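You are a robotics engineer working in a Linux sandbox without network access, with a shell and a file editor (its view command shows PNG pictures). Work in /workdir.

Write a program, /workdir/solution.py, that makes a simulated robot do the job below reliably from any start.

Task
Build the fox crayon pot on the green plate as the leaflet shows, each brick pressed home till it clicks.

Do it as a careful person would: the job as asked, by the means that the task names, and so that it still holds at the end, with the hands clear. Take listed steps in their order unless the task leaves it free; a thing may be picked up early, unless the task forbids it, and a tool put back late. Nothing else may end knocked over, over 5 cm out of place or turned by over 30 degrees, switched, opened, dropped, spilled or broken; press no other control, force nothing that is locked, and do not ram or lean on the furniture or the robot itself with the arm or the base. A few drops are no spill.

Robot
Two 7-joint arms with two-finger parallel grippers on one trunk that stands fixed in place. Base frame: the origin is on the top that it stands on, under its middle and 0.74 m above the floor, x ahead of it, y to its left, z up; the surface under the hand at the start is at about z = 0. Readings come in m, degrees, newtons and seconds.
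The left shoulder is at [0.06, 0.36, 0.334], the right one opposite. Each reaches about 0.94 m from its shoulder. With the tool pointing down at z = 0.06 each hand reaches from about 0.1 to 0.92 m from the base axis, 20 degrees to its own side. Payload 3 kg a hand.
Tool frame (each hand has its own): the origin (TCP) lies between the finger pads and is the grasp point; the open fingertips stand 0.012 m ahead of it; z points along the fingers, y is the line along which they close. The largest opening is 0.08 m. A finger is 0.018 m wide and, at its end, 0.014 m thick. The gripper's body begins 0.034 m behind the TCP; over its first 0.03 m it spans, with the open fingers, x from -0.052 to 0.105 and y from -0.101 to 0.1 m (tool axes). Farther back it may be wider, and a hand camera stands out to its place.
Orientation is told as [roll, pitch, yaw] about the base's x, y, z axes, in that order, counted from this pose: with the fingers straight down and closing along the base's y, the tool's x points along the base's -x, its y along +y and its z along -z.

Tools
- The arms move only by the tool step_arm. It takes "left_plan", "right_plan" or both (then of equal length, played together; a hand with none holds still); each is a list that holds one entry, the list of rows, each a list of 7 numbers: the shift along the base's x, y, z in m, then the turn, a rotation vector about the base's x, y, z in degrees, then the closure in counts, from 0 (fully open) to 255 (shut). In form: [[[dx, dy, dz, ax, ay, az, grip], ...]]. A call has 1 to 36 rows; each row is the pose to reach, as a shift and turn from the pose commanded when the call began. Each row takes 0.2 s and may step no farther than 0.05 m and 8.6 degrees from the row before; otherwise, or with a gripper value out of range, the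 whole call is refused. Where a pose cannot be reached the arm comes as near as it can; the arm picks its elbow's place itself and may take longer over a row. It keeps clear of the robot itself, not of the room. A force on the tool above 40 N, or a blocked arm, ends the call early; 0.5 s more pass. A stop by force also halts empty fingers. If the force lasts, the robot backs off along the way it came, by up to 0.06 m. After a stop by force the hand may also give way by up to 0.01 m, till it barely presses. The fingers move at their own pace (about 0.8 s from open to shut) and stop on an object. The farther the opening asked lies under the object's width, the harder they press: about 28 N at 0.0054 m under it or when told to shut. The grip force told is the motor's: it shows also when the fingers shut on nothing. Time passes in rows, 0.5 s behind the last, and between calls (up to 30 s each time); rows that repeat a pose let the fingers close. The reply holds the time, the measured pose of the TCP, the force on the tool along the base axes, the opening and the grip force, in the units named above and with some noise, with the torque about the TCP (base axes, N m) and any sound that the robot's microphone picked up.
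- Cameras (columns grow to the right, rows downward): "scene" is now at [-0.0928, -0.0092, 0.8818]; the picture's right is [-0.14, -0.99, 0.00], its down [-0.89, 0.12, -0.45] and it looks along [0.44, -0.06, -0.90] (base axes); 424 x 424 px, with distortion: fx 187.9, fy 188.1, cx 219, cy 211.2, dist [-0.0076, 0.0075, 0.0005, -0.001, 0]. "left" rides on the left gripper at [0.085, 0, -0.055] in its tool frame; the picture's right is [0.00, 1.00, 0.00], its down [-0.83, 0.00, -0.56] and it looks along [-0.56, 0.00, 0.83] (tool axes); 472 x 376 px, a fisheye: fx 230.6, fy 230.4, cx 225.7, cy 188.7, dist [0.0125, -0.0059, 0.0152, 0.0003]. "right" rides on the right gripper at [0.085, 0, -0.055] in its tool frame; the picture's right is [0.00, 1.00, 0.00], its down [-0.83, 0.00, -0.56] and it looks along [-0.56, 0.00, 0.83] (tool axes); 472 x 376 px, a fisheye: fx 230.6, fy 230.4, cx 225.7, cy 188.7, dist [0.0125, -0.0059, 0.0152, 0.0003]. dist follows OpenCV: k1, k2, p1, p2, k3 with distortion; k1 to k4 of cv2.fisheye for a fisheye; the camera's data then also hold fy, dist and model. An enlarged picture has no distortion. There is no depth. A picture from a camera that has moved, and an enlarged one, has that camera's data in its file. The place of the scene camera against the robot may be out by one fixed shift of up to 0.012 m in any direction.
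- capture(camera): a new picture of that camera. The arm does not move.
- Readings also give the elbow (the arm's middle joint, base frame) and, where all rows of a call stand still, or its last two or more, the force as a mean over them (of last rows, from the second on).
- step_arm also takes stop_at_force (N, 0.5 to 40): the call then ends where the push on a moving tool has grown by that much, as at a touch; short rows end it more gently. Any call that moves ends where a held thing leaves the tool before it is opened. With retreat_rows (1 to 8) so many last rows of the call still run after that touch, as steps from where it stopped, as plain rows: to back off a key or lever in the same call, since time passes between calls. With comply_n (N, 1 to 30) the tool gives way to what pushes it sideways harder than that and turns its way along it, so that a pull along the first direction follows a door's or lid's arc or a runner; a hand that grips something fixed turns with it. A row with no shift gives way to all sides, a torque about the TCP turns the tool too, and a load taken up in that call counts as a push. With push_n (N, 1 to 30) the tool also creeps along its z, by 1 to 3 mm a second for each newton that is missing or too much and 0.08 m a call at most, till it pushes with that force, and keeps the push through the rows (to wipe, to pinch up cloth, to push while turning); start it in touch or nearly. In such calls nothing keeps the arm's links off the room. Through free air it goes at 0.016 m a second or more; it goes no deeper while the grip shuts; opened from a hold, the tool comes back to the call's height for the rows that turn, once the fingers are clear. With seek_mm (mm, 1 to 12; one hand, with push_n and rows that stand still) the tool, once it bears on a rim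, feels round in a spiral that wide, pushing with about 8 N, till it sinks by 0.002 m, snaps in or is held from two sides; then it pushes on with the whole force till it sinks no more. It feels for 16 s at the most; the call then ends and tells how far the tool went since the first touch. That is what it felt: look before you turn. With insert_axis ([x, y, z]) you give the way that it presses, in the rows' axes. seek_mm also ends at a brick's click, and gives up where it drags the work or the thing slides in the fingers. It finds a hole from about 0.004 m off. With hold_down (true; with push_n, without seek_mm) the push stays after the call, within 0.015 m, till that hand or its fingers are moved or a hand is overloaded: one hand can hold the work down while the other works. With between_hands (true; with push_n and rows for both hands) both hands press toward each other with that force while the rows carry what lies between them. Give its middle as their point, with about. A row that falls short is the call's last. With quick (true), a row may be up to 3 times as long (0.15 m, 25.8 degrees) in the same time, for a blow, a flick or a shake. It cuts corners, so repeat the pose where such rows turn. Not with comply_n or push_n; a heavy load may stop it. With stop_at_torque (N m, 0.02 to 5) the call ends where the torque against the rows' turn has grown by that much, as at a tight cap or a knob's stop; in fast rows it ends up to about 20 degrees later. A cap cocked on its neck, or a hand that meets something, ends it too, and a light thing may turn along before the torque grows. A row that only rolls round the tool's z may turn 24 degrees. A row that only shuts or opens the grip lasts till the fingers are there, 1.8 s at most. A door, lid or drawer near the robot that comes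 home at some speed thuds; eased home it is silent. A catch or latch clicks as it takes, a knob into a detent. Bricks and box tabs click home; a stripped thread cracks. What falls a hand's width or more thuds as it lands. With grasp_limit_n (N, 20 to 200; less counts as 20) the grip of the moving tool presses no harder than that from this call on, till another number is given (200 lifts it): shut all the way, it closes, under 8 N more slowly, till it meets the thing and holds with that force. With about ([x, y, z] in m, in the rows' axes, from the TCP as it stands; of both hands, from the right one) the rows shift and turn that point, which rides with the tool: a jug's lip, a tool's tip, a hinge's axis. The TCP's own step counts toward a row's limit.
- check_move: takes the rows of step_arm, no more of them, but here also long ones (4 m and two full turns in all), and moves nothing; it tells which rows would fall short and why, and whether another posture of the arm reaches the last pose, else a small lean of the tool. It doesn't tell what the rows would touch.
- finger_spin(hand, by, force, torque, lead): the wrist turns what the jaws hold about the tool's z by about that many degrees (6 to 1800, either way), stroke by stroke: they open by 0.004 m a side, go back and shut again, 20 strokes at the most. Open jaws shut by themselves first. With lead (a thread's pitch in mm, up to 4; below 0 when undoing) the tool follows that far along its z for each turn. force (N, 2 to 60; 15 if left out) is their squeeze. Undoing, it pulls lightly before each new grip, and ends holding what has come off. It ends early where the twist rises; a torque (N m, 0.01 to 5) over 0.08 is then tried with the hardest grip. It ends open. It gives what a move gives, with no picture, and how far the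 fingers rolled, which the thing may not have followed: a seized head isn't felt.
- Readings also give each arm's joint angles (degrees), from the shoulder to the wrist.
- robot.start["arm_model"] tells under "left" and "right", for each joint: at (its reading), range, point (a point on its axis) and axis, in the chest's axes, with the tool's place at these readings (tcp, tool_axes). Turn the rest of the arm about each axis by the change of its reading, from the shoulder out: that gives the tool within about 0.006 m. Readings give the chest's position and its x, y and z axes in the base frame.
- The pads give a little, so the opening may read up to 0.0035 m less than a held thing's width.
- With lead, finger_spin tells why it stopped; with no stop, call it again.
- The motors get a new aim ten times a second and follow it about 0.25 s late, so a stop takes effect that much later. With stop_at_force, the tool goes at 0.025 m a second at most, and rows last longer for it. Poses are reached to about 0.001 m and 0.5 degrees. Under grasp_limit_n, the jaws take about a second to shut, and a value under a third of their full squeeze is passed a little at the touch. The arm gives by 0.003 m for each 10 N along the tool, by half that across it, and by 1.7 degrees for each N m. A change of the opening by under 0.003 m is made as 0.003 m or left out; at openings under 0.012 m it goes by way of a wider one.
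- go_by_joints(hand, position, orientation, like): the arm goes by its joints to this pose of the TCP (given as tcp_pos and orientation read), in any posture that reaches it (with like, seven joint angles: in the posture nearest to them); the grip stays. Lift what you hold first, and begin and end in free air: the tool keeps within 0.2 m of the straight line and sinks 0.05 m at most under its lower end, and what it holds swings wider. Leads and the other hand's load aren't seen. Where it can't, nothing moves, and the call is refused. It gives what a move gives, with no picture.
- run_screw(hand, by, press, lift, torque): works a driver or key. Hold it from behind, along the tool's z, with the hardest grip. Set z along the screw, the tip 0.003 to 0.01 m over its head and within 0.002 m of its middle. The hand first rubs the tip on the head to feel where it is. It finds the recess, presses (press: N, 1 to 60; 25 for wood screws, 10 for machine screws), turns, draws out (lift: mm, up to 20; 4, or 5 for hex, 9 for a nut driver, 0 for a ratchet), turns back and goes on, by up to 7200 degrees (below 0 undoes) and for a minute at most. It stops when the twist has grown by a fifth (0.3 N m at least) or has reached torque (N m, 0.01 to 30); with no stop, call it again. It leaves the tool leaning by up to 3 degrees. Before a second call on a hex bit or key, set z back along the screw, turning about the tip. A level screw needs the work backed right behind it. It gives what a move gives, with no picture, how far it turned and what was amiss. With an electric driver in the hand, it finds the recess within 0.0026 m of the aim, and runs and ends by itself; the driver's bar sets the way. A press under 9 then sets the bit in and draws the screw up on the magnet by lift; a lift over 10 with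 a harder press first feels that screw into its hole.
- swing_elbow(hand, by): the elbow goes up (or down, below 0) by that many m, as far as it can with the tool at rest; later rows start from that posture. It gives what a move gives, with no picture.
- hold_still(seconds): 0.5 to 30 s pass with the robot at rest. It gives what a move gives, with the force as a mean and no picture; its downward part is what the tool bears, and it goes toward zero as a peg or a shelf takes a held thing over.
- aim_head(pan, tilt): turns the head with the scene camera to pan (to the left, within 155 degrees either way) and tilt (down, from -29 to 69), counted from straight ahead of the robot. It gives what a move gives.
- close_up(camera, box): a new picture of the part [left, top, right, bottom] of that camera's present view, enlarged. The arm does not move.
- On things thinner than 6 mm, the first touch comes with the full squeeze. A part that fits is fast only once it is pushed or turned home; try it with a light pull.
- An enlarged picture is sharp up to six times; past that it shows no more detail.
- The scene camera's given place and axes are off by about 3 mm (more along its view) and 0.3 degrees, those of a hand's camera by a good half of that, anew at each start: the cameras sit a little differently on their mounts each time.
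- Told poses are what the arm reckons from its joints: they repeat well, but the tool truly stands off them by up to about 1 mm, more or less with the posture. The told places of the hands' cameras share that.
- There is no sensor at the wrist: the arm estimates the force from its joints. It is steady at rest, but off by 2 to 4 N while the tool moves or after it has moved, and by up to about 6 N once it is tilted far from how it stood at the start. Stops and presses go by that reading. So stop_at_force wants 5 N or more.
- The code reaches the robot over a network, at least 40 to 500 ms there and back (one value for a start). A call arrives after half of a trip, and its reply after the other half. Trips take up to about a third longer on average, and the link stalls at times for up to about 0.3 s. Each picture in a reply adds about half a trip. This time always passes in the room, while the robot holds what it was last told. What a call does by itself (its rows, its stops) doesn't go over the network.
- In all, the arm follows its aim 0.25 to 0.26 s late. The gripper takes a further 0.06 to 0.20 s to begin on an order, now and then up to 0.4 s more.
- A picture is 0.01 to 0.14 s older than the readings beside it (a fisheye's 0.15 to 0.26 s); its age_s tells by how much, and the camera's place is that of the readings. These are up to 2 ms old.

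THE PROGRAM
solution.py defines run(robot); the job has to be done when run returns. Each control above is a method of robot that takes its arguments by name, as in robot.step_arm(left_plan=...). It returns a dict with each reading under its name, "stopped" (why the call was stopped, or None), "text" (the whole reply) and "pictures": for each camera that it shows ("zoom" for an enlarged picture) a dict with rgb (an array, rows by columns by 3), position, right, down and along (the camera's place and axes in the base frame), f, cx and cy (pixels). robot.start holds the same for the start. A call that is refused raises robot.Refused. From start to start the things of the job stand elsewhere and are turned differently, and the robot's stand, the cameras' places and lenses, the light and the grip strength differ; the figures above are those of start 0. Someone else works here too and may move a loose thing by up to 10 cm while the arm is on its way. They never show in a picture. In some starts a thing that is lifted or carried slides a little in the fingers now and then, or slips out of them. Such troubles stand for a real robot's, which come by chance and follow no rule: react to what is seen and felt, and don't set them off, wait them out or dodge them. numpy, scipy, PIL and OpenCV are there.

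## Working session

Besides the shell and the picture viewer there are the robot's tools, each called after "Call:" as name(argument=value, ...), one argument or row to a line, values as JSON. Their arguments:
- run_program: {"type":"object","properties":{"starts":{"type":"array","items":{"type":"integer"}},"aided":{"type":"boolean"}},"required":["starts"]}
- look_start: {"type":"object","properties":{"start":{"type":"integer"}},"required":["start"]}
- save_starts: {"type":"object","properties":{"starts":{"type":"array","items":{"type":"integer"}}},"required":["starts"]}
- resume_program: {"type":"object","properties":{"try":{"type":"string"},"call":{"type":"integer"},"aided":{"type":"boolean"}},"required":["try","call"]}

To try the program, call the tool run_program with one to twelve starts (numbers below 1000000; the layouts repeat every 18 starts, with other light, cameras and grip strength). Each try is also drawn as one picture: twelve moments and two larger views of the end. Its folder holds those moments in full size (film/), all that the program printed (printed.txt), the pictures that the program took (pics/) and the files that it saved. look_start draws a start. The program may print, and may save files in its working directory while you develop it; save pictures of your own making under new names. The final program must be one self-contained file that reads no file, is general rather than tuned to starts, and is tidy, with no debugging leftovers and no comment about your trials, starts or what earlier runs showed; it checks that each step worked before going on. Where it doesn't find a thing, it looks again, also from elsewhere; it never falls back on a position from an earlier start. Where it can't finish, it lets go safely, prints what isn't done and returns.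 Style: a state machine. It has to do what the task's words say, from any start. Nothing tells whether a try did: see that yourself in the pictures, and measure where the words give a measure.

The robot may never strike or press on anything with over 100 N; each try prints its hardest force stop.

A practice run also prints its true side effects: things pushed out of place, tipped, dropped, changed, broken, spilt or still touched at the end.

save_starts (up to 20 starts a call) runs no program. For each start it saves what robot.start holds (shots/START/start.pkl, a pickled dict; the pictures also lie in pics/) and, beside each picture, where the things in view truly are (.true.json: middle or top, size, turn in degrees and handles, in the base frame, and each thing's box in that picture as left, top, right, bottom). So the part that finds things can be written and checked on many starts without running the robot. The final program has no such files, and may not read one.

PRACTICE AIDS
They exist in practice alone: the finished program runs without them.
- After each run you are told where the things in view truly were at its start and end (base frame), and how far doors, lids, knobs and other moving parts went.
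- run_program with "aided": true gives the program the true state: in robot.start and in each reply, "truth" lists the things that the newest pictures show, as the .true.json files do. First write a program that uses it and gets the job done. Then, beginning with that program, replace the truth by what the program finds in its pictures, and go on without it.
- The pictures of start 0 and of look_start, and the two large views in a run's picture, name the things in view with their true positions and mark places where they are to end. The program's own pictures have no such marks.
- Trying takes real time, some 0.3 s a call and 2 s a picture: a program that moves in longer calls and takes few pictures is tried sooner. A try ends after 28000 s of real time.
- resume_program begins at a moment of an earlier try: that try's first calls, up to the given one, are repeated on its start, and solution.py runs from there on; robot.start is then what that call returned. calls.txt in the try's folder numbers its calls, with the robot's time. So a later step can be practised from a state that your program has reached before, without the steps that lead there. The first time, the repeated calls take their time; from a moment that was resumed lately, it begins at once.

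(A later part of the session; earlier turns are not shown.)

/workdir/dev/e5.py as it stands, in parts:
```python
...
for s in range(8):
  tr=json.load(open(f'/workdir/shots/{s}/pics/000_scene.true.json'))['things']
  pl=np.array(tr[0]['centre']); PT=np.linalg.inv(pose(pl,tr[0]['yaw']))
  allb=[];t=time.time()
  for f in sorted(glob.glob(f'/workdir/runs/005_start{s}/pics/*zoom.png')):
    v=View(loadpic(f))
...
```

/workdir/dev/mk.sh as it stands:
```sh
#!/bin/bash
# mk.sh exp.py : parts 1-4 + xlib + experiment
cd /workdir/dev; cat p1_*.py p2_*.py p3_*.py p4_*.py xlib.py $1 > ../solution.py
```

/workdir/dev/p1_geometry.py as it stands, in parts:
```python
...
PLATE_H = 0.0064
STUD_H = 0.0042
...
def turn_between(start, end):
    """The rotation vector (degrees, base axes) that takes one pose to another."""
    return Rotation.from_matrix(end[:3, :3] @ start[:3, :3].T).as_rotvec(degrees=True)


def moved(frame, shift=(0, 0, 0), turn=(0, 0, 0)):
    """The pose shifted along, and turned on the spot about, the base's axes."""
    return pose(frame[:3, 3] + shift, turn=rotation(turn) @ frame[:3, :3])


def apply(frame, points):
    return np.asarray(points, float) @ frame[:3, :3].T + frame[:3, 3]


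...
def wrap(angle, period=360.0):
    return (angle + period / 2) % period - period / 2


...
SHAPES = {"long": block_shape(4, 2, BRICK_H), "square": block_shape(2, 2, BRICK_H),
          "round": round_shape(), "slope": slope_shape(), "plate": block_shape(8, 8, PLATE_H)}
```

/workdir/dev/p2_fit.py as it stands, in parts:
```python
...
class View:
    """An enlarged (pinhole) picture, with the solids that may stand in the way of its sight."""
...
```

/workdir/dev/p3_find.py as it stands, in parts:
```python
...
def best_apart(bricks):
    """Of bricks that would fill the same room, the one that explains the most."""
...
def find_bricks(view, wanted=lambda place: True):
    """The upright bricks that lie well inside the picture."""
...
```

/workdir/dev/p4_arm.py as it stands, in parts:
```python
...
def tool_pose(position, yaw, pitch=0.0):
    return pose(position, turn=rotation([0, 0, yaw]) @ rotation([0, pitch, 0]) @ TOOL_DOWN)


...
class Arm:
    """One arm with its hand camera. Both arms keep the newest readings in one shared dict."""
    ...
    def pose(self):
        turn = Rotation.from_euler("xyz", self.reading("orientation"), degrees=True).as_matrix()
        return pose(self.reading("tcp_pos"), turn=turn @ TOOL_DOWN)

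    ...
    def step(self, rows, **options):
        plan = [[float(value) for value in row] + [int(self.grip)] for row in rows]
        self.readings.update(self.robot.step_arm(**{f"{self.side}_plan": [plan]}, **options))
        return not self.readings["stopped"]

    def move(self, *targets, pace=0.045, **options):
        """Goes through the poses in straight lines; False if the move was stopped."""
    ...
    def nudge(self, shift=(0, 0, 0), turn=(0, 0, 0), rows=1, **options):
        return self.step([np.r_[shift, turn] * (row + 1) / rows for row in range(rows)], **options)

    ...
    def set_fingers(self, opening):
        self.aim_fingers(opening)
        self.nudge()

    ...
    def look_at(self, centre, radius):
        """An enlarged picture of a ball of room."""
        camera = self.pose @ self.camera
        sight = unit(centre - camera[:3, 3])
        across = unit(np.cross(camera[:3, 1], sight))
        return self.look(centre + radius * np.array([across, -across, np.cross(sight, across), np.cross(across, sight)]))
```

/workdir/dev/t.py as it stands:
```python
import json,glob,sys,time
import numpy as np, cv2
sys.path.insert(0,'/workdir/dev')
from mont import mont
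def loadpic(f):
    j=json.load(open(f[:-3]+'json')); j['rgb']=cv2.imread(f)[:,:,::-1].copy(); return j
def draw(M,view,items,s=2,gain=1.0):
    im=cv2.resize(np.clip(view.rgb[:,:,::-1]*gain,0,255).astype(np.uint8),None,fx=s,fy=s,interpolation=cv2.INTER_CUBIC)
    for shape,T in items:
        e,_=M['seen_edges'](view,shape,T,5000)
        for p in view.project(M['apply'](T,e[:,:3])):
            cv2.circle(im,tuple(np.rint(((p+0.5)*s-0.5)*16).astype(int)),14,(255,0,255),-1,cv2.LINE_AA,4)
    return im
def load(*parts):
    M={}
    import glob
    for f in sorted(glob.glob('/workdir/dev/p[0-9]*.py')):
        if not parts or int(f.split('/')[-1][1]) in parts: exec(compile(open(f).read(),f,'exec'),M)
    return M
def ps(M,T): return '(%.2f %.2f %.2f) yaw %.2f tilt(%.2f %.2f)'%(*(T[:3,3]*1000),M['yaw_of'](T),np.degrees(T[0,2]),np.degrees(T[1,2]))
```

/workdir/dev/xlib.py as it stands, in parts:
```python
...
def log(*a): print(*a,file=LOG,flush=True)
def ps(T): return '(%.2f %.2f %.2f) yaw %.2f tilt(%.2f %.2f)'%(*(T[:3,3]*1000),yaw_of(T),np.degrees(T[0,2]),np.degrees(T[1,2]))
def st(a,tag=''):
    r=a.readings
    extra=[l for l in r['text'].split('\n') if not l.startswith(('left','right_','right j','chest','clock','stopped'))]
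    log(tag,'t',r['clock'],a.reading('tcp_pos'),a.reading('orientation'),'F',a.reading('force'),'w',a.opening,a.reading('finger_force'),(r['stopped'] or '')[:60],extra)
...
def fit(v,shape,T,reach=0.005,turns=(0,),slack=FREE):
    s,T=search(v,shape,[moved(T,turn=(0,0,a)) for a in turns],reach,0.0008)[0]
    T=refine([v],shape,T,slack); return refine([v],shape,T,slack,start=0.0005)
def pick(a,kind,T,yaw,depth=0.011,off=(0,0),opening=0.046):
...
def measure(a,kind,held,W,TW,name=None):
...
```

Call:
run_program(
  starts=[4],
)

```text
start 4: the program ran to its end; ended at 56 s after 55 calls; force stops 0; side effects: none; picture: runs/007_start4/film.png
truly, at the start (base frame, m): green base plate middle [0.39, -0.009, 0.005], turned 179.0 degrees; white two-by-four brick middle [0.317, -0.215, 0.018], turned 90.0 degrees; white two-by-two brick middle [0.411, -0.225, 0.018], turned 88.0 degrees; white two-by-two brick middle [0.241, -0.133, 0.015], turned 12.0 degrees; orange two-by-two brick middle [0.407, -0.172, 0.018], turned 152.0 degrees; orange two-by-four brick middle [0.345, -0.39, 0.018], turned -155.0 degrees; orange two-by-four brick middle [0.472, 0.239, 0.018], turned -128.0 degrees; orange two-by-four brick middle [0.448, -0.314, 0.018], turned 167.0 degrees; orange two-by-four brick middle [0.256, 0.265, 0.018], turned 92.0 degrees; orange two-by-four brick middle [0.239, 0.164, 0.018], turned -119.0 degrees; orange two-by-four brick middle [0.318, -0.31, 0.018], turned -89.0 degrees; black round brick middle [0.311, 0.125, 0.018], turned 136.0 degrees; orange two-by-two brick middle [0.327, 0.197, 0.018], turned -15.0 degrees; orange two-by-four brick middle [0.315, 0.33, 0.018], turned -88.0 degrees; orange two-by-four brick middle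 [0.394, 0.115, 0.018], turned -65.0 degrees; orange two-by-two brick middle [0.43, -0.395, 0.018], turned -84.0 degrees
truly, at the end (base frame, m): green base plate middle [0.39, -0.009, 0.005], turned 179.0 degrees; white two-by-four brick middle [0.317, -0.215, 0.018], turned 90.0 degrees; white two-by-two brick middle [0.411, -0.225, 0.018], turned 88.0 degrees; white two-by-two brick middle [0.241, -0.133, 0.015], turned 12.0 degrees; orange two-by-two brick middle [0.407, -0.172, 0.018], turned 152.0 degrees; orange two-by-four brick middle [0.345, -0.39, 0.018], turned -155.0 degrees; orange two-by-four brick middle [0.472, 0.239, 0.018], turned -128.0 degrees; orange two-by-four brick middle [0.448, -0.314, 0.018], turned 167.0 degrees; orange two-by-four brick middle [0.256, 0.265, 0.018], turned 92.0 degrees; orange two-by-four brick middle [0.239, 0.164, 0.018], turned -119.0 degrees; orange two-by-four brick middle [0.318, -0.31, 0.018], turned -89.0 degrees; black round brick middle [0.311, 0.125, 0.018], turned 136.0 degrees; orange two-by-two brick middle [0.327, 0.197, 0.018], turned -15.0 degrees; orange two-by-four brick middle [0.315, 0.33, 0.018], turned -88.0 degrees; orange two-by-four brick middle [0.394, 0.115, 0.018], turned -65.0 degrees; blue round brick middle [0.201, -0.226, 0.015], turned -159.0 degrees
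```

```bash
cd /workdir; cat runs/007_start4/log.txt | cut -c1-200
```

```text
arrive [389.3 -39.9  99.7] [0.0, 0.2, 89.0] [23.1, 12.4, 19.5, 145.0, -10.7, 23.8, -37.1] [0.3, 1.0, 0.8]
still [389.7 -40.3 100. ] [0.0, 0.1, 88.8] [23.0, 12.3, 19.5, 145.1, -10.4, 23.7, -37.2] [0.5, 1.0, 0.9]
still [389.7 -40.2 100. ] [0.0, 0.1, 88.8] [23.0, 12.3, 19.5, 145.1, -10.4, 23.7, -37.1] [0.6, 1.0, 1.0]
still [389.7 -40.3 100. ] [0.0, 0.1, 88.8] [23.0, 12.3, 19.5, 145.1, -10.4, 23.7, -37.1] [0.5, 1.0, 0.9]
x+ [390.4 -40.2  99.7] [0.0, 0.1, 88.8] [22.9, 12.4, 19.5, 144.9, -10.4, 23.8, -37.2] [0.5, 0.1, 2.3]
x+ [390.2 -40.   99.8] [0.0, 0.1, 88.8] [23.0, 12.4, 19.5, 144.9, -10.4, 23.8, -37.2] [0.6, 0.0, 2.0]
x+ [391.4 -40.   99.9] [0.0, 0.1, 88.8] [22.9, 12.5, 19.5, 144.8, -10.5, 23.8, -37.2] [-0.4, 2.3, 1.9]
x+ [391.3 -40.   99.9] [0.0, 0.1, 88.8] [22.9, 12.5, 19.5, 144.8, -10.5, 23.8, -37.2] [-0.5, 2.3, 1.9]
x+ [391.3 -40.   99.9] [0.0, 0.1, 88.8] [22.9, 12.5, 19.5, 144.8, -10.5, 23.8, -37.2] [-0.4, 2.3, 1.8]
x+ [391.3 -40.   99.9] [0.0, 0.1, 88.8] [22.9, 12.5, 19.5, 144.8, -10.5, 23.8, -37.2] [-0.4, 2.5, 1.9]
x+ [392.3 -40.1  99.7] [0.0, 0.1, 88.8] [22.9, 12.6, 19.4, 144.6, -10.5, 23.9, -37.3] [-1.3, 1.3, 1.2]
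x+ [392.3 -40.1  99.7] [0.0, 0.1, 88.8] [22.9, 12.6, 19.4, 144.7, -10.5, 23.9, -37.3] [-1.1, 1.3, 1.3]
x+ [392.3 -40.1  99.7] [0.0, 0.1, 88.8] [22.9, 12.6, 19.4, 144.7, -10.5, 23.9, -37.3] [-1.1, 1.2, 1.3]
x+ [393.3 -39.9  99.8] [0.0, 0.1, 88.8] [22.9, 12.7, 19.4, 144.5, -10.5, 23.9, -37.3] [-1.1, 1.9, 0.2]
x+ [393.1 -40.   99.8] [0.0, 0.1, 88.8] [22.9, 12.7, 19.4, 144.5, -10.5, 23.9, -37.3] [-1.1, 1.7, 0.1]
x+ [393.2 -40.   99.8] [0.0, 0.1, 88.8] [22.9, 12.7, 19.4, 144.5, -10.5, 23.9, -37.3] [-1.0, 1.9, 0.1]
x- [393.2 -39.9  99.8] [0.0, 0.1, 88.8] [22.9, 12.7, 19.4, 144.5, -10.5, 23.9, -37.3] [-0.9, 1.9, 0.1]
x- [393.2 -40.   99.8] [0.0, 0.1, 88.8] [22.9, 12.7, 19.4, 144.5, -10.5, 23.9, -37.3] [-1.0, 1.9, 0.1]
x- [393.2 -40.   99.8] [0.0, 0.1, 88.8] [22.9, 12.7, 19.4, 144.5, -10.5, 23.9, -37.3] [-1.0, 1.9, 0.1]
x- [392.1 -40.2  99.7] [0.0, 0.1, 88.8] [22.9, 12.6, 19.4, 144.7, -10.5, 23.9, -37.3] [-0.2, 1.9, 0.8]
x- [392.2 -40.2  99.8] [0.0, 0.1, 88.8] [22.9, 12.6, 19.4, 144.7, -10.5, 23.9, -37.3] [-0.3, 1.8, 0.7]
x- [392.2 -40.2  99.8] [0.0, 0.1, 88.8] [22.9, 12.6, 19.4, 144.7, -10.5, 23.9, -37.3] [-0.2, 1.9, 0.7]
x- [391.3 -40.   99.6] [0.0, 0.1, 88.8] [22.9, 12.5, 19.5, 144.8, -10.5, 23.8, -37.2] [1.2, 3.0, 1.0]
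x- [391.4 -40.   99.6] [0.0, 0.1, 88.8] [22.9, 12.5, 19.5, 144.8, -10.5, 23.8, -37.2] [1.2, 2.9, 1.0]
x- [391.4 -40.   99.6] [0.0, 0.1, 88.8] [22.9, 12.5, 19.5, 144.8, -10.5, 23.8, -37.2] [1.2, 3.0, 1.1]
x- [390.1 -40.3  99.6] [0.0, 0.1, 88.8] [23.0, 12.4, 19.5, 145.0, -10.5, 23.7, -37.1] [1.3, 1.4, 1.4]
x- [390.2 -40.3  99.7] [0.0, 0.1, 88.8] [23.0, 12.4, 19.5, 145.0, -10.5, 23.7, -37.1] [1.3, 1.2, 1.3]
x- [390.1 -40.3  99.7] [0.0, 0.1, 88.8] [23.0, 12.4, 19.5, 145.0, -10.5, 23.7, -37.1] [1.3, 1.3, 1.4]
y+ [390.1 -40.3  99.7] [0.0, 0.1, 88.8] [23.0, 12.4, 19.5, 145.0, -10.5, 23.7, -37.1] [1.2, 1.2, 1.4]
y+ [390.1 -40.3  99.7] [0.0, 0.1, 88.8] [23.0, 12.4, 19.5, 145.0, -10.5, 23.7, -37.1] [1.3, 1.3, 1.5]
y+ [389.7 -39.1  99.5] [0.0, 0.1, 88.8] [23.1, 12.5, 19.5, 144.8, -10.5, 23.8, -37.0] [-0.3, 1.0, 0.2]
y+ [389.8 -39.2  99.5] [0.0, 0.1, 88.8] [23.1, 12.5, 19.5, 144.8, -10.5, 23.8, -37.0] [-0.4, 0.9, 0.1]
y+ [389.8 -39.2  99.5] [0.0, 0.1, 88.8] [23.1, 12.5, 19.5, 144.8, -10.5, 23.8, -37.0] [-0.5, 0.9, 0.3]
y+ [390.  -38.1  99.7] [0.0, 0.1, 88.8] [23.2, 12.6, 19.5, 144.7, -10.6, 23.8, -36.9] [0.3, 1.5, 0.8]
y+ [390.  -38.2  99.7] [0.0, 0.1, 88.8] [23.1, 12.6, 19.5, 144.7, -10.6, 23.8, -36.9] [0.3, 1.5, 0.7]
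y+ [390.  -38.2  99.7] [0.0, 0.1, 88.8] [23.1, 12.6, 19.5, 144.7, -10.6, 23.8, -36.9] [0.2, 1.6, 0.7]
y+ [390.  -37.   99.6] [0.0, 0.1, 88.8] [23.2, 12.7, 19.5, 144.6, -10.6, 23.9, -36.7] [0.7, -0.2, 1.6]
y+ [390.  -37.1  99.5] [0.0, 0.1, 88.8] [23.2, 12.7, 19.5, 144.6, -10.6, 23.9, -36.7] [0.5, -0.3, 1.7]
approaches
(0, 0) [390.3 -37.   99.9] [0.0, 0.1, 88.8] [23.1, 12.7, 19.7, 144.5, -10.7, 24.0, -36.8] [0.7, 2.9, 3.5]
(0, 0) [390.2 -37.3 100. ] [0.0, 0.1, 88.8] [22.9, 12.6, 19.8, 144.6, -10.7, 24.0, -36.8] [-0.3, -0.3, 1.3]
(0, 0) [390.  -37.1  99.9] [0.0, 0.1, 88.8] [22.8, 12.7, 19.9, 144.6, -10.8, 24.0, -36.7] [-0.4, 0.4, 2.2]
(0.0005, 0) [390.3 -37.5  99.8] [0.0, 0.1, 88.8] [22.7, 12.7, 20.0, 144.6, -10.9, 24.0, -36.6] [0.7, 0.2, 2.4]
(0.0005, 0) [391.2 -37.2  99.7] [0.0, 0.1, 88.8] [22.5, 12.8, 20.1, 144.4, -11.0, 24.0, -36.6] [1.9, 0.0, 3.5]
(0, 0.0005) [391.  -36.8  99.8] [0.0, 0.1, 88.8] [22.4, 12.8, 20.2, 144.4, -11.0, 24.1, -36.5] [0.2, 1.7, 2.3]
(0, 0.0005) [391.2 -36.7  99.5] [0.0, 0.1, 88.8] [22.3, 12.9, 20.3, 144.3, -11.2, 24.0, -36.4] [0.8, 2.1, 2.6]
(-0.0005, -0.0005) [390.3 -36.6 100. ] [0.0, 0.1, 88.8] [22.2, 12.7, 20.5, 144.4, -11.1, 24.1, -36.4] [-0.2, 0.4, 2.5]
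(-0.0005, -0.0005) [389.7 -37.   99.7] [0.0, 0.1, 88.8] [22.1, 12.7, 20.6, 144.6, -11.2, 24.0, -36.3] [-0.7, 1.0, 3.2]
z- [389.9 -37.1  98.8] [0.0, 0.1, 88.8] [22.1, 12.9, 20.5, 144.6, -11.4, 23.8, -36.2] [0.4, -1.7, 3.0]
z- [390.  -37.3  97.8] [0.0, 0.1, 88.8] [22.2, 13.1, 20.4, 144.5, -11.5, 23.7, -36.1] [-0.1, 0.4, 3.1]
z- [390.  -37.   96.8] [0.0, 0.1, 88.8] [22.3, 13.2, 20.3, 144.5, -11.7, 23.5, -35.9] [-0.4, -0.5, 2.8]
z- [389.8 -36.9  95.9] [0.0, 0.1, 88.8] [22.3, 13.4, 20.2, 144.5, -11.9, 23.4, -35.8] [-1.2, -1.3, 2.6]
z- [389.9 -37.   94.7] [0.0, 0.1, 88.8] [22.4, 13.6, 20.2, 144.4, -12.0, 23.3, -35.7] [-1.0, -0.9, 3.2]
z- [390.  -36.9  93.6] [0.0, 0.1, 88.8] [22.4, 13.8, 20.1, 144.4, -12.2, 23.1, -35.6] [0.5, 0.4, 3.0]
z- [389.8 -36.9  92.7] [0.0, 0.1, 88.8] [22.5, 14.0, 20.0, 144.4, -12.4, 23.0, -35.5] [-0.4, 1.7, 1.4]
z- [389.6 -36.9  91.4] [0.0, 0.1, 88.8] [22.6, 14.1, 19.9, 144.4, -12.5, 22.9, -35.3] [0.0, 1.2, 2.7]
clock: 56.4
left_tcp_pos: [0.6707, 0.1623, 0.2967]
left_orientation: [0.0, 0.0, 0.1]
left_force: [0.6, 0.8, 1.8]
left_torque: [-0.06, 0.02, -0.03]
left_gripper_width: 0.0802
left_finger_force: 0.0
left_joint angles: [14.6, 17.9, 3.7, 99.8, -1.3, 62.3, 18.8]
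left_elbow: [0.228, 0.3109, 0.609]
right_tcp_pos: [0.3896, -0.0369, 0.0914]
right_orientation: [0.0, 0.1, 88.8]
right_force: [0.0, 1.2, 2.7]
right_torque: [-0.11, -0.01, 0.11]
right_gripper_width: 0.0802
right_finger_force: 0.1
right_joint angles: [22.6, 14.1, 19.9, 144.4, -12.5, 22.9, -35.3]
right_elbow: [0.19, -0.276, 0.6208]
right joints allow a turn about the tool's z of: [210.0, -210.0]
chest position: [-0.0001, 0.0001, 0.334]
chest axes: [[1.0, 0.0, 0.0], [0.0, 1.0, 0.0], [0.0, 0.0, 1.0]]
```

```bash
cd /workdir; cat runs/005_start0/calls.txt | cut -c1-150; sed -n '/^def run/,$p' runs/005_start0/solution.py; ls runs/005_start0/pics/*.png; python3 -c "
import json
for s in range(8):
    j=json.load(open(f'shots/{s}/pics/000_scene.true.json')); print(s,j['things'][0]['centre'],j['things'][0]['yaw'],[k for k in j if k!='things'])
"
```

```text
1 1.3 s step_arm
2 3.9 s step_arm
3 4.7 s step_arm
4 6.7 s step_arm
5 7.7 s step_arm
6 7.8 s capture
7 8.0 s close_up
8 8.2 s close_up
9 10.1 s step_arm
10 10.2 s capture
11 10.3 s close_up
12 10.5 s close_up
13 12.4 s step_arm
14 12.5 s capture
15 12.7 s close_up
16 12.9 s close_up
17 15.7 s step_arm
18 16.8 s step_arm
19 16.9 s capture
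20 17.1 s close_up
21 17.3 s close_up
22 19.1 s step_arm
23 19.2 s capture
24 19.4 s close_up
25 19.6 s close_up
26 21.5 s step_arm
27 21.6 s capture
28 21.8 s close_up
29 22.0 s close_up
30 24.9 s step_arm
def run(robot):
    a=A(robot)
    for h,s in (('left',1),('right',-1)):
        p,_=a.pose(h); a.move(h,[p[0],p[1],0.33])
        a.move(h,[0.36,s*0.42,0.30],[0,10,0])
    for h,s in (('left',1),('right',-1)):
        for y in (0.42,0.24,0.06):
            a.move(h,[0.36,s*y,0.30],[0,10,0],hold=1)
            robot.capture(camera=h)
            for box in ([150,10,302,140],[150,110,302,240]):
                r=robot.close_up(camera=h,box=box)
                print(r['text'],r['pictures']['zoom']['rgb'].shape)
        a.move(h,[0.36,s*0.42,0.30],[0,10,0])
runs/005_start0/pics/000_left.png
runs/005_start0/pics/000_right.png
runs/005_start0/pics/000_scene.png
runs/005_start0/pics/007_left.png
runs/005_start0/pics/008_zoom.png
runs/005_start0/pics/009_zoom.png
runs/005_start0/pics/011_left.png
runs/005_start0/pics/012_zoom.png
runs/005_start0/pics/013_zoom.png
runs/005_start0/pics/016_left.png
runs/005_start0/pics/017_zoom.png
runs/005_start0/pics/018_zoom.png
runs/005_start0/pics/021_right.png
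runs/005_start0/pics/022_zoom.png
runs/005_start0/pics/023_zoom.png
runs/005_start0/pics/026_right.png
runs/005_start0/pics/027_zoom.png
runs/005_start0/pics/028_zoom.png
runs/005_start0/pics/030_right.png
runs/005_start0/pics/031_zoom.png
runs/005_start0/pics/032_zoom.png
0 [0.398, -0.04, 0.005] -22.0 ['time_s']
1 [0.278, 0.03, 0.005] 120.0 ['time_s']
2 [0.37, 0.087, 0.005] -92.0 ['time_s']
3 [0.34, 0.167, 0.005] -87.0 ['time_s']
4 [0.39, -0.009, 0.005] 179.0 ['time_s']
5 [0.358, -0.061, 0.005] -153.0 ['time_s']
6 [0.358, 0.159, 0.005] 151.0 ['time_s']
7 [0.362, 0.021, 0.005] 111.0 ['time_s']
```

```bash
cd /workdir; python3 dev/mont.py /tmp/m.png 4 400 runs/005_start{0,1,2,3,4,5,6,7}/pics/016_left.png runs/005_start{0,1,2,3}/pics/017_zoom.png; cat dev/mont.py
```

```text
import cv2, numpy as np, sys, glob
def mont(files,out,cols=3,size=None,label=True):
    ims=[]
    for f in files:
        im=cv2.imread(f) if isinstance(f,str) else f
        if size: 
            s=size/max(im.shape[:2]); im=cv2.resize(im,None,fx=s,fy=s,interpolation=cv2.INTER_CUBIC if s>1 else cv2.INTER_AREA)
        if isinstance(f,str) and label: cv2.putText(im,f.split('/')[-1][:-4],(4,14),0,0.5,(0,255,255),1)
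        ims.append(im)
    H=max(i.shape[0] for i in ims);W=max(i.shape[1] for i in ims)
    ims=[np.pad(i,((0,H-i.shape[0]),(0,W-i.shape[1]),(0,0))) for i in ims]
    while len(ims)%cols: ims.append(ims[0]*0)
    cv2.imwrite(out,np.vstack([np.hstack(ims[i:i+cols]) for i in range(0,len(ims),cols)]))
if __name__=='__main__':
    mont(sys.argv[4:],sys.argv[1],int(sys.argv[2]),int(sys.argv[3]))
```

View /tmp/m.png

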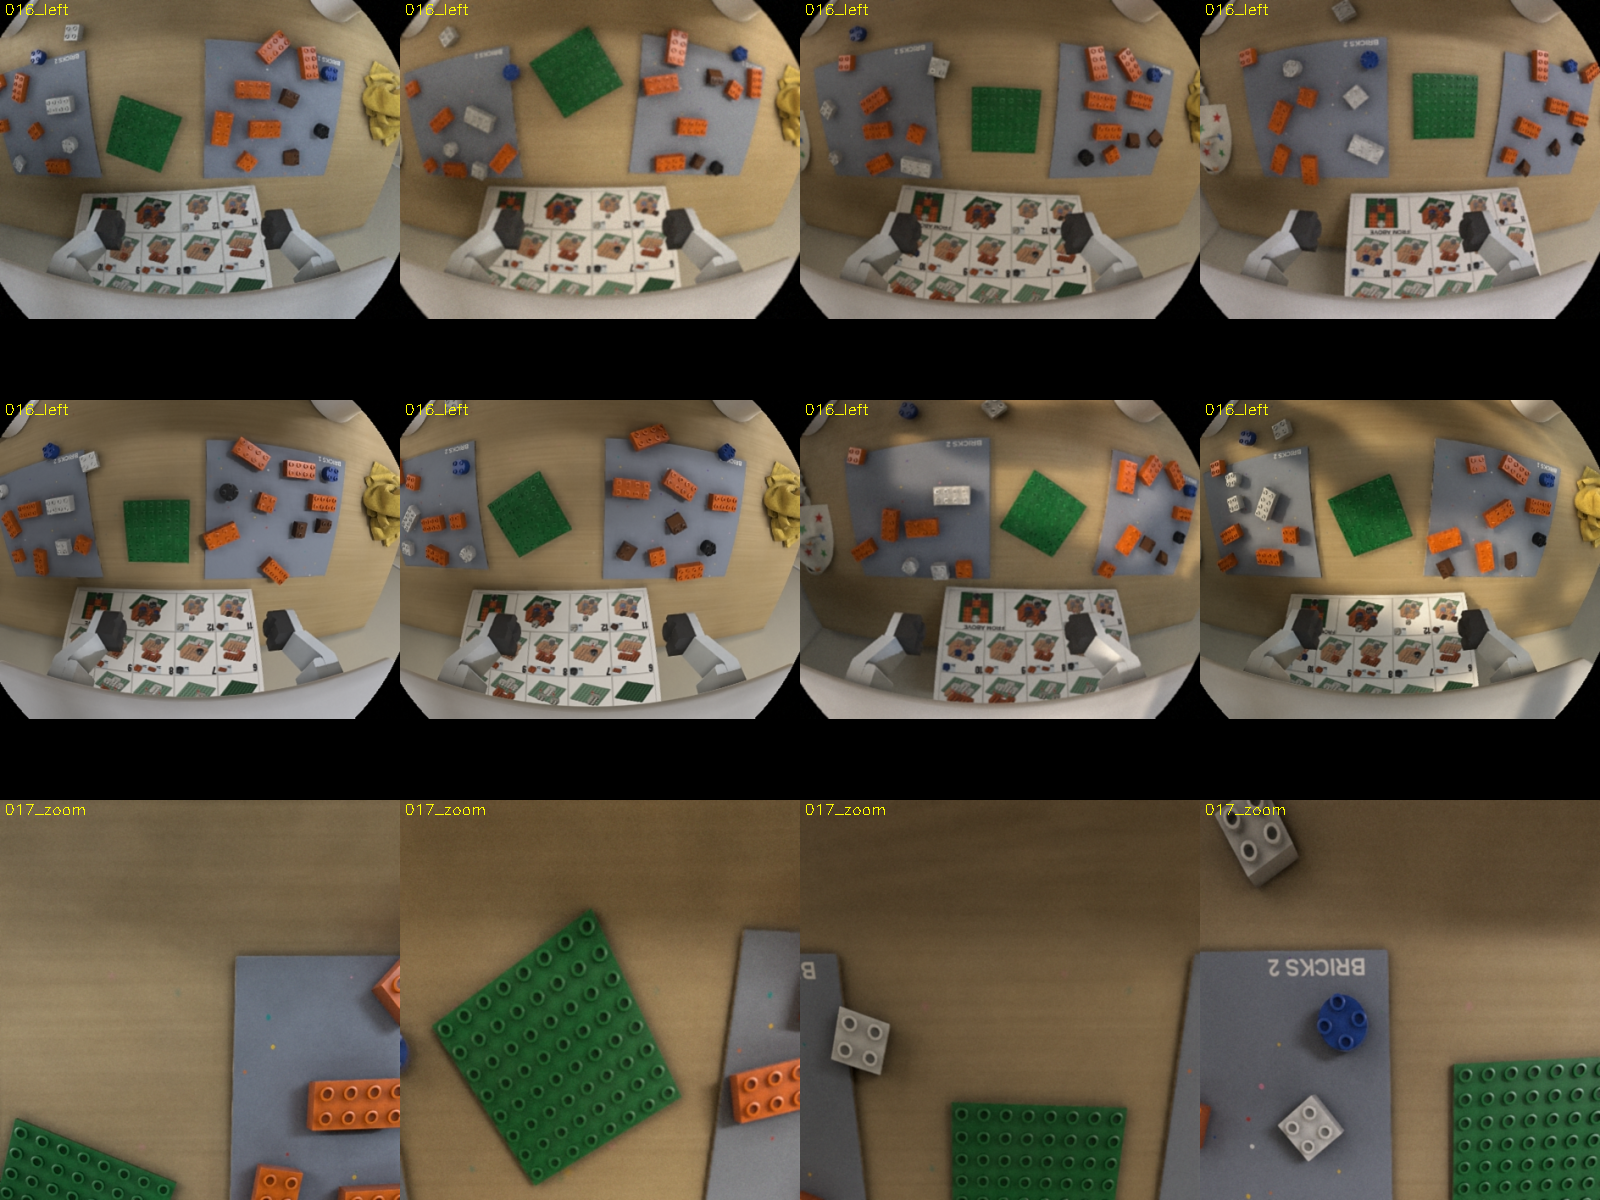

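```bash
cd /workdir/dev; cat > x3.py <<'E'
def run(robot):
    rd=dict(robot.start); a=Arm(robot,'right',rd)
    log([ (j['range']) for j in robot.start['arm_model']['right']['joints']] if 'joints' in robot.start['arm_model']['right'] else robot.start['arm_model']['right'])
    TW=pose((.39,-.009,0),-1); W=SHAPES['plate']
    a.move(tool_pose([0.40,-0.009,0.14],0))
    first=True
    for p in [(0.106,-0.216),(0.16,-0.19),(0.2,-0.226),(0.24,-0.36),(0.28,-0.36),(0.32,-0.36),(0.12,-0.1),(0.12,0.2),(0.45,0.3)]:
        out=[]
        for rel in (-80,-45,0,45,90,135,180):
            az=np.degrees(np.arctan2(p[1]+.36,p[0]-.06))
            rows=[[p[0]-.4,p[1]+.009,dz,0,0,wrap(az+rel),0] for dz in (0,-0.118)]
            r=robot.check_move(right_plan=[rows])
            if first or (p[0]==.32 and rel==0): log(r); first=False
            out.append(r['text'][:70].replace('\n','|'))
        log(p,'r=%.2f'%np.hypot(p[0]-.06,p[1]+.36),*sorted(set(out)),[o==min(out) for o in out],sep='\n   ')
    v=a.look_at(TW[:3,3],0.1); TW=fit(v,W,TW); log('plate',ps(TW))
    held=pick(a,'long',pose((.317,-.215,.006),90),90)
    slot=pose((0,-0.032,PLATE_H),90)
    goal=TW@slot@pose([0,0,STUD_H+0.004])@np.linalg.inv(held)
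    a.move(moved(goal,(0,0,0.06)),goal); a.nudge(rows=2)
    for k in range(5):
        held,TW=measure(a,'long',held,W,TW); log('   rel',ps(np.linalg.inv(TW@slot)@a.pose@held))
        goal=TW@slot@pose([0,0,0.0005])@np.linalg.inv(held)
        d=goal[:3,3]-a.pose[:3,3]; r=turn_between(a.pose,goal)
        a.step([np.r_[d[:2],d[2]+0.005,r],np.r_[d[:2],d[2]+0.005,r],np.r_[d,r],np.r_[d,r]]); st(a,'set')
        held,TW=measure(a,'long',held,W,TW); rel=np.linalg.inv(TW@slot)@a.pose@held; log('   rel',ps(rel))
        if rel[2,3]<0.0036: break
        a.nudge((0,0,0.007)); a.nudge(rows=2)
    a.nudge(rows=8,push_n=30); st(a,'push'); log(rd['text']); log(rd.keys())
    held,TW=measure(a,'long',held,W,TW,'end'); log('   rel',ps(np.linalg.inv(TW@slot)@a.pose@held))
    a.nudge(); st(a,'still')
    a.set_fingers(0.045); st(a); a.nudge((0,0,0.05),rows=2); st(a)
E
./mk.sh x3.py
```

```text
(no output)
```

Call:
run_program(
  starts=[4],
)

```text
start 4: the program crashed; ended at 4 s after 8 calls; force stops 0; side effects: none; picture: runs/008_start4/film.png
truly, at the start (base frame, m): green base plate middle [0.39, -0.009, 0.005], turned 179.0 degrees; white two-by-four brick middle [0.317, -0.215, 0.018], turned 90.0 degrees; white two-by-two brick middle [0.411, -0.225, 0.018], turned 88.0 degrees; white two-by-two brick middle [0.241, -0.133, 0.015], turned 12.0 degrees; orange two-by-two brick middle [0.407, -0.172, 0.018], turned 152.0 degrees; orange two-by-four brick middle [0.345, -0.39, 0.018], turned -155.0 degrees; orange two-by-four brick middle [0.472, 0.239, 0.018], turned -128.0 degrees; orange two-by-four brick middle [0.448, -0.314, 0.018], turned 167.0 degrees; orange two-by-four brick middle [0.256, 0.265, 0.018], turned 92.0 degrees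; orange two-by-four brick middle [0.239, 0.164, 0.018], turned -119.0 degrees; orange two-by-four brick middle [0.318, -0.31, 0.018], turned -89.0 degrees; black round brick middle [0.311, 0.125, 0.018], turned 136.0 degrees; orange two-by-two brick middle [0.327, 0.197, 0.018], turned -15.0 degrees; orange two-by-four brick middle [0.315, 0.33, 0.018], turned -88.0 degrees; orange two-by-four brick middle [0.394, 0.115, 0.018], turned -65.0 degrees; orange two-by-two brick middle [0.43, -0.395, 0.018], turned -84.0 degrees
truly, at the end (base frame, m): green base plate middle [0.39, -0.009, 0.005], turned 179.0 degrees; white two-by-four brick middle [0.317, -0.215, 0.018], turned 90.0 degrees; white two-by-two brick middle [0.411, -0.225, 0.018], turned 88.0 degrees; white two-by-two brick middle [0.241, -0.133, 0.015], turned 12.0 degrees; orange two-by-two brick middle [0.407, -0.172, 0.018], turned 152.0 degrees; orange two-by-four brick middle [0.345, -0.39, 0.018], turned -155.0 degrees; orange two-by-four brick middle [0.472, 0.239, 0.018], turned -128.0 degrees; orange two-by-four brick middle [0.448, -0.314, 0.018], turned 167.0 degrees; orange two-by-four brick middle [0.256, 0.265, 0.018], turned 92.0 degrees; orange two-by-four brick middle [0.239, 0.164, 0.018], turned -119.0 degrees; orange two-by-four brick middle [0.318, -0.31, 0.018], turned -89.0 degrees; black round brick middle [0.311, 0.125, 0.018], turned 136.0 degrees; orange two-by-two brick middle [0.327, 0.197, 0.018], turned -15.0 degrees; orange two-by-four brick middle [0.315, 0.33, 0.018], turned -88.0 degrees; orange two-by-four brick middle [0.394, 0.115, 0.018], turned -65.0 degrees; orange two-by-two brick middle [0.43, -0.395, 0.018], turned -84.0 degrees
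Traceback (most recent call last):
  File "solution.py", line 679, in run
    log(p,'r=%.2f'%np.hypot(p[0]-.06,p[1]+.36),*sorted(set(out)),[o==min(out) for o in out],sep='\n   ')
    ~~~^^^^^^^^^^^^^^^^^^^^^^^^^^^^^^^^^^^^^^^^^^^^^^^^^^^^^^^^^^^^^^^^^^^^^^^^^^^^^^^^^^^^^^^^^^^^^^^^^
TypeError: log() got an unexpected keyword argument 'sep'
```

```bash
cd /workdir; cat runs/008_start4/log.txt | cut -c1-700
```

```text
{'at': [4.24, -8.14, 5.35, 140.98, 0.86, 47.09, 8.88], 'range': [[-164.0, 164.0], [-99.0, 99.0], [-164.0, 164.0], [6.0, 174.0], [-164.0, 164.0], [-33.0, 179.0], [-209.0, 119.0]], 'point': [[0.06, -0.36, 0.0], [0.06, -0.36, 0.0], [0.0154, -0.3633, 0.3129], [0.0959, -0.3496, 0.3245], [0.4292, -0.2963, 0.1237], [0.4292, -0.2963, 0.1237], [0.5162, -0.2829, 0.0167]], 'axis': [[0.0, 0.0, 1.0], [-0.0738, 0.9973, 0.0], [-0.1412, -0.0105, 0.9899], [-0.1657, 0.9861, -0.0132], [0.7242, 0.1125, -0.6804], [-0.1556, 0.9878, -0.0022], [0.001, -0.0021, -1.0]], 'slides': [False, False, False, False, False, False, False], 'tcp': [0.5163, -0.2831, -0.0833], 'tool_axes': [[-1.0, -0.0012, -0.001], [-0.0012, 1.0,
{'stopped': None, 'text': 'right hand would fall short: row 1, 2 (row 1: joint 4 at its end (1 is at the shoulder); short by 0.122 m and 3.0 degrees; no clear posture reaches the last pose from here)', 'right hand would fall short': 'row 1, 2 (row 1: joint 4 at its end (1 is at the shoulder); short by 0.122 m and 3.0 degrees; no clear posture reaches the last pose from here)', 'pictures': {}}
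```

```bash
cd /workdir/dev; python3 - <<'E'
s=open('x3.py').read()
s=s.replace("""log(p,'r=%.2f'%np.hypot(p[0]-.06,p[1]+.36),*sorted(set(out)),[o==min(out) for o in out],sep='\\n   ')""","""log(p,'r=%.2f'%np.hypot(p[0]-.06,p[1]+.36),out)""")
s=s.replace("out.append(r['text'][:70].replace('\\n','|'))","out.append(r['text'][28:95] if 'short' in r['text'] else 'ok')")
open('x3.py','w').write(s)
E
./mk.sh x3.py
```

```text
(no output)
```

Call:
run_program(
  starts=[4],
)

```text
start 4: the program ran to its end; ended at 30 s after 81 calls; force stops 1, the hardest at 44 N; side effects: none; picture: runs/009_start4/film.png
truly, at the start (base frame, m): green base plate middle [0.39, -0.009, 0.005], turned 179.0 degrees; white two-by-four brick middle [0.317, -0.215, 0.018], turned 90.0 degrees; white two-by-two brick middle [0.411, -0.225, 0.018], turned 88.0 degrees; white two-by-two brick middle [0.241, -0.133, 0.015], turned 12.0 degrees; orange two-by-two brick middle [0.407, -0.172, 0.018], turned 152.0 degrees; orange two-by-four brick middle [0.345, -0.39, 0.018], turned -155.0 degrees; orange two-by-four brick middle [0.472, 0.239, 0.018], turned -128.0 degrees; orange two-by-four brick middle [0.448, -0.314, 0.018], turned 167.0 degrees; orange two-by-four brick middle [0.256, 0.265, 0.018], turned 92.0 degrees; orange two-by-four brick middle [0.239, 0.164, 0.018], turned -119.0 degrees; orange two-by-four brick middle [0.318, -0.31, 0.018], turned -89.0 degrees; black round brick middle [0.311, 0.125, 0.018], turned 136.0 degrees; orange two-by-two brick middle [0.327, 0.197, 0.018], turned -15.0 degrees; orange two-by-four brick middle [0.315, 0.33, 0.018], turned -88.0 degrees; orange two-by-four brick middle [0.394, 0.115, 0.018], turned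 -65.0 degrees; orange two-by-two brick middle [0.43, -0.395, 0.018], turned -84.0 degrees
truly, at the end (base frame, m): green base plate middle [0.391, -0.008, 0.005], turned 179.0 degrees; white two-by-four brick middle [0.39, -0.04, 0.018], turned 89.0 degrees; white two-by-two brick middle [0.411, -0.225, 0.018], turned 88.0 degrees; white two-by-two brick middle [0.241, -0.133, 0.015], turned 12.0 degrees; orange two-by-two brick middle [0.407, -0.172, 0.018], turned 152.0 degrees; orange two-by-four brick middle [0.345, -0.39, 0.018], turned -155.0 degrees; orange two-by-four brick middle [0.472, 0.239, 0.018], turned -128.0 degrees; orange two-by-four brick middle [0.448, -0.314, 0.018], turned 167.0 degrees; orange two-by-four brick middle [0.256, 0.265, 0.018], turned 92.0 degrees; orange two-by-four brick middle [0.239, 0.164, 0.018], turned -119.0 degrees; orange two-by-four brick middle [0.318, -0.31, 0.018], turned -89.0 degrees; black round brick middle [0.311, 0.125, 0.018], turned 136.0 degrees; orange two-by-two brick middle [0.327, 0.197, 0.018], turned -15.0 degrees; orange two-by-four brick middle [0.315, 0.33, 0.018], turned -88.0 degrees; orange two-by-four brick middle [0.394, 0.115, 0.018], turned -65.0 degrees; blue round brick middle [0.201, -0.226, 0.015], turned -159.0 degrees
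```

```bash
cd /workdir; tail -n +3 runs/009_start4/log.txt | cut -c1-520
```

```text
(0.106, -0.216) r=0.15 [' row 1, 2 (row 1: joint 4 at its end (1 is at the shoulder); short ', ' row 1, 2 (row 1: joint 4 at its end (1 is at the shoulder); short ', ' row 1, 2 (row 1: joint 4 at its end (1 is at the shoulder); short ', ' row 1, 2 (row 1: joint 4 at its end (1 is at the shoulder); short ', ' row 1, 2 (row 1: joint 2, 4 at its end (1 is at the shoulder); sho', ' row 1, 2 (row 1: joint 2, 4 at its end (1 is at the shoulder); sho', ' row 1, 2 (row 1: joint 4 at its end (1 is at the shoulder); short ']
(0.16, -0.19) r=0.20 [' row 1, 2 (row 1: joint 4 at its end (1 is at the shoulder); short ', ' row 1, 2 (row 1: joint 4 at its end (1 is at the shoulder); short ', ' row 1, 2 (row 1: joint 4 at its end (1 is at the shoulder); short ', ' row 1, 2 (row 1: joint 4 at its end (1 is at the shoulder); short ', ' row 1, 2 (row 1: joint 2, 4 at its end (1 is at the shoulder); sho', ' row 1, 2 (row 1: joint 7 at its end (1 is at the shoulder); short ', ' row 1, 2 (row 1: joint 2, 4 at its end (1 is at the shoulder); sho']
(0.2, -0.226) r=0.19 [' row 1, 2 (row 1: joint 4 at its end (1 is at the shoulder); short ', ' row 1, 2 (row 1: joint 4 at its end (1 is at the shoulder); short ', ' row 1, 2 (row 1: joint 4 at its end (1 is at the shoulder); short ', ' row 1, 2 (row 1: joint 4 at its end (1 is at the shoulder); short ', ' row 1, 2 (row 1: joint 4 at its end (1 is at the shoulder); short ', ' row 1, 2 (row 1: joint 2, 4 at its end (1 is at the shoulder); sho', ' row 1, 2 (row 1: joint 4 at its end (1 is at the shoulder); short ']
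(0.24, -0.36) r=0.18 [' row 1, 2 (row 1: joint 2, 4 at its end (1 is at the shoulder); sho', ' row 1, 2 (row 1: joint 4 at its end (1 is at the shoulder); short ', ' row 1, 2 (row 1: joint 4 at its end (1 is at the shoulder); short ', ' row 1, 2 (row 1: joint 4 at its end (1 is at the shoulder); short ', ' row 1, 2 (row 1: joint 4 at its end (1 is at the shoulder); short ', ' row 1, 2 (row 1: joint 4 at its end (1 is at the shoulder); short ', ' row 1, 2 (row 1: joint 2, 4 at its end (1 is at the shoulder); sho']
(0.28, -0.36) r=0.22 [' row 1, 2 (row 1: joint 4 at its end (1 is at the shoulder); short ', ' row 1, 2 (row 1: joint 4 at its end (1 is at the shoulder); short ', ' row 1, 2 (row 1: joint 4 at its end (1 is at the shoulder); short ', ' row 1, 2 (row 1: joint 4 at its end (1 is at the shoulder); short ', " row 1, 2 (row 1: the arm would meet the robot's body; short by 0.0", " row 1, 2 (row 1: the arm would meet the robot's body; short by 0.0", " row 1, 2 (row 1: the arm would meet the robot's body; short by 0.0"]
{'stopped': None, 'text': "right hand would fall short: row 1, 2 (row 1: the arm would meet the robot's body; short by 0.018 m and 0.0 degrees; another posture of the arm reaches the last pose)", 'right hand would fall short': "row 1, 2 (row 1: the arm would meet the robot's body; short by 0.018 m and 0.0 degrees; another posture of the arm reaches the last pose)", 'pictures': {}}
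(0.32, -0.36) r=0.26 [" row 1, 2 (row 1: the arm would meet the robot's body; short by 0.0", " row 1, 2 (row 1: the arm would meet the robot's body; short by 0.0", " row 1, 2 (row 1: the arm would meet the robot's body; short by 0.0", " row 1, 2 (row 1: the arm would meet the robot's body; short by 0.0", " row 1, 2 (row 1: the arm would meet the robot's body; short by 0.0", " row 1, 2 (row 1: the arm would meet the robot's body; short by 0.0", " row 1, 2 (row 1: the arm would meet the robot's body; short by 0.0"]
(0.12, -0.1) r=0.27 [" row 2 (row 2: the arm would meet the robot's body; short by 0.023 ", " row 2 (row 2: the arm would meet the robot's body; short by 0.023 ", " row 2 (row 2: the arm would meet the robot's body; short by 0.023 ", " row 2 (row 2: the arm would meet the robot's body; short by 0.023 ", " row 2 (row 2: the arm would meet the robot's body; short by 0.023 ", ' row 1, 2 (row 1: joint 2, 7 at its end (1 is at the shoulder); sho', ' row 1, 2 (row 1: joint 7 at its end (1 is at the shoulder); short ']
(0.12, 0.2) r=0.56 [' row 1, 2 (row 1: the arm would meet the other arm; short by 0.008 ', ' row 1, 2 (row 1: the arm would meet the other arm; short by 0.008 ', ' row 1, 2 (row 1: the arm would meet the other arm; short by 0.009 ', ' row 1, 2 (row 1: the arm would meet the other arm; short by 0.008 ', ' row 1, 2 (row 1: the arm would meet the other arm; short by 0.008 ', " row 1, 2 (row 1: the arm would meet the robot's body; short by 0.1", " row 1, 2 (row 1: the arm would meet the robot's body; short by 0.0"]
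(0.45, 0.3) r=0.77 ['ok', 'ok', 'ok', 'ok', 'ok', " row 1, 2 (row 1: the arm would meet the robot's body; short by 0.1", ' row 1, 2 (row 1: joint 7 at its end (1 is at the shoulder); short ']
plate (390.48 -10.17 -1.10) yaw -1.10 tilt(-0.40 0.11)
pick (317.96 -213.88 4.56) yaw 90.17 tilt(-0.16 -0.53) (np.float64(0.9385649209862723), np.float64(0.8509666738494508))
closed t 18.3 [0.3182, -0.2133, 0.0255] [0.0, -0.2, 90.2] F [-0.3, 1.6, 1.0] w 0.0308 40.7  []
   held (-1.69 -1.06 -19.92) yaw 0.02 tilt(-0.10 0.32) [0.86 0.87] work (391.00 -9.40 -0.33) yaw -1.08 tilt(-0.12 -0.25) [0.83 0.84]
   rel (-2.24 -1.03 8.98) yaw 0.00 tilt(0.76 0.31)
set t 25.4 [0.3895, -0.0395, 0.029] [0.0, -0.3, 88.9] F [-1.9, 1.2, 9.9] w 0.0308 41.2  []
   held (-1.44 -0.79 -19.76) yaw 0.00 tilt(-0.10 0.33) [0.89 0.86] work (390.90 -8.83 -0.31) yaw -1.09 tilt(-0.09 -0.25) [0.85 0.82]
   rel (0.02 0.02 3.29) yaw -0.01 tilt(-0.14 0.25)
push t 27.2 [0.3902, -0.039, 0.0257] [0.1, -0.3, 88.9] F [-0.3, 1.0, 3.8] w 0.0308 40.5 stopped in row 5 (right hand): the force on the tool passed  ['heard: click', 'stops so far: 1, the hardest at 44 N']
clock: 27.2
left_tcp_pos: [0.6707, 0.1621, 0.2966]
left_orientation: [0.0, 0.0, 0.1]
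left_force: [-1.3, 0.5, 0.7]
left_mean force: [-0.47, 0.58, 0.28]
left_torque: [-0.06, -0.19, 0.0]
left_gripper_width: 0.0802
left_finger_force: 0.2
left_joint angles: [14.6, 17.9, 3.7, 99.8, -1.3, 62.3, 18.8]
left_elbow: [0.2288, 0.3101, 0.609]
right_tcp_pos: [0.3902, -0.039, 0.0257]
right_orientation: [0.1, -0.3, 88.9]
right_force: [-0.3, 1.0, 3.8]
right_mean force: [-3.86, -3.68, 23.1]
right_torque: [0.04, -0.22, 0.04]
right_gripper_width: 0.0308
right_finger_force: 40.5
right_joint angles: [11.3, 28.3, 25.9, 140.2, -40.6, 18.1, -15.3]
right_elbow: [0.2641, -0.283, 0.577]
right joints allow a turn about the tool's z of: [210.0, -210.0]
chest position: [-0.0001, 0.0001, 0.334]
chest axes: [[1.0, 0.0, 0.0], [0.0, 1.0, 0.0], [0.0, 0.0, 1.0]]
heard: click
stops so far: 1, the hardest at 44 N
stopped in row 5 (right hand): the force on the tool passed its limit at 44 N (the readings are from after the stop); the commanded pose is now the measured one
dict_keys(['stopped', 'text', 'clock', 'left_tcp_pos', 'left_orientation', 'left_force', 'left_torque', 'left_gripper_width', 'left_finger_force', 'left_joint angles', 'left_elbow', 'right_tcp_pos', 'right_orientation', 'right_force', 'right_torque', 'right_gripper_width', 'right_finger_force', 'right_joint angles', 'right_elbow', 'chest position', 'chest axes', 'pictures', 'arm_model', "right joints allow a turn about the tool's z of", 'left_mean force', 'right_mean force', 'heard', 'stops so far', 'stopped in row
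   held (-1.68 -0.60 -19.59) yaw 0.00 tilt(-0.13 0.23) [0.88 0.87] work (391.40 -8.57 -0.21) yaw -1.10 tilt(-0.20 -0.28) [0.78 0.84]
   rel (0.01 0.03 0.08) yaw 0.00 tilt(-0.15 -0.07)
still t 28.3 [0.3903, -0.0391, 0.0256] [0.0, -0.3, 88.9] F [-0.5, 2.1, 3.4] w 0.0308 40.8  ['stops so far: 1, the hardest at 44 N']
 t 29.3 [0.3902, -0.039, 0.0256] [0.0, -0.3, 88.9] F [-0.8, 1.4, 2.5] w 0.0448 0.0  ['stops so far: 1, the hardest at 44 N']
 t 30.2 [0.389, -0.0387, 0.0755] [-0.1, -0.3, 89.0] F [0.1, 1.8, -0.8] w 0.0448 0.1  ['stops so far: 1, the hardest at 44 N']
```

```bash
cd /workdir/dev; cat > e6.py <<'E'
from t import *
import pickle
M=load(1,2,3); globals().update(M)
from collections import Counter
import matplotlib; matplotlib.use('Agg'); import matplotlib.pyplot as plt
fig,ax=plt.subplots(figsize=(14,7)); out={}
for s in range(8):
  tr=json.load(open(f'/workdir/shots/{s}/pics/000_scene.true.json'))['things']
  pl=np.array(tr[0]['centre']); PT=np.linalg.inv(pose(pl,tr[0]['yaw']))
  allb=[]
  for f in sorted(glob.glob(f'/workdir/runs/005_start{s}/pics/*zoom.png')):
    allb+=find_bricks(View(loadpic(f)),lambda p: np.abs(apply(PT,p)[:2]).max()>0.07 and p[0]<0.51)
  bs=best_apart(allb); out[s]=[(b.kind,b.colour,b.frame) for b in bs]
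  print(s,len(bs),sorted(Counter(b.colour+b.kind for b in bs).items()))
  for b in bs: ax.plot(-b.frame[1,3],b.frame[0,3],{'long':'D','square':'s','round':'o','slope':'^'}[b.kind],color={'white':'gray'}.get(b.colour,b.colour))
for y in(-.36,.36):
  for r in (0.1,0.3,0.8): ax.add_patch(plt.Circle((y,.06),r,fill=False))
ax.set_xlim(-.7,.7);ax.set_ylim(-.05,.6);ax.set_aspect(1);ax.grid();plt.savefig('/tmp/m.png',bbox_inches='tight')
pickle.dump(out,open('layouts.pkl','wb'))
E
python3 e6.py 2>&1 | tail -20
```

```text
Traceback (most recent call last):
  File "/workdir/dev/e6.py", line 5, in <module>
    import matplotlib; matplotlib.use('Agg'); import matplotlib.pyplot as plt
    ^^^^^^^^^^^^^^^^^
ModuleNotFoundError: No module named 'matplotlib'
```

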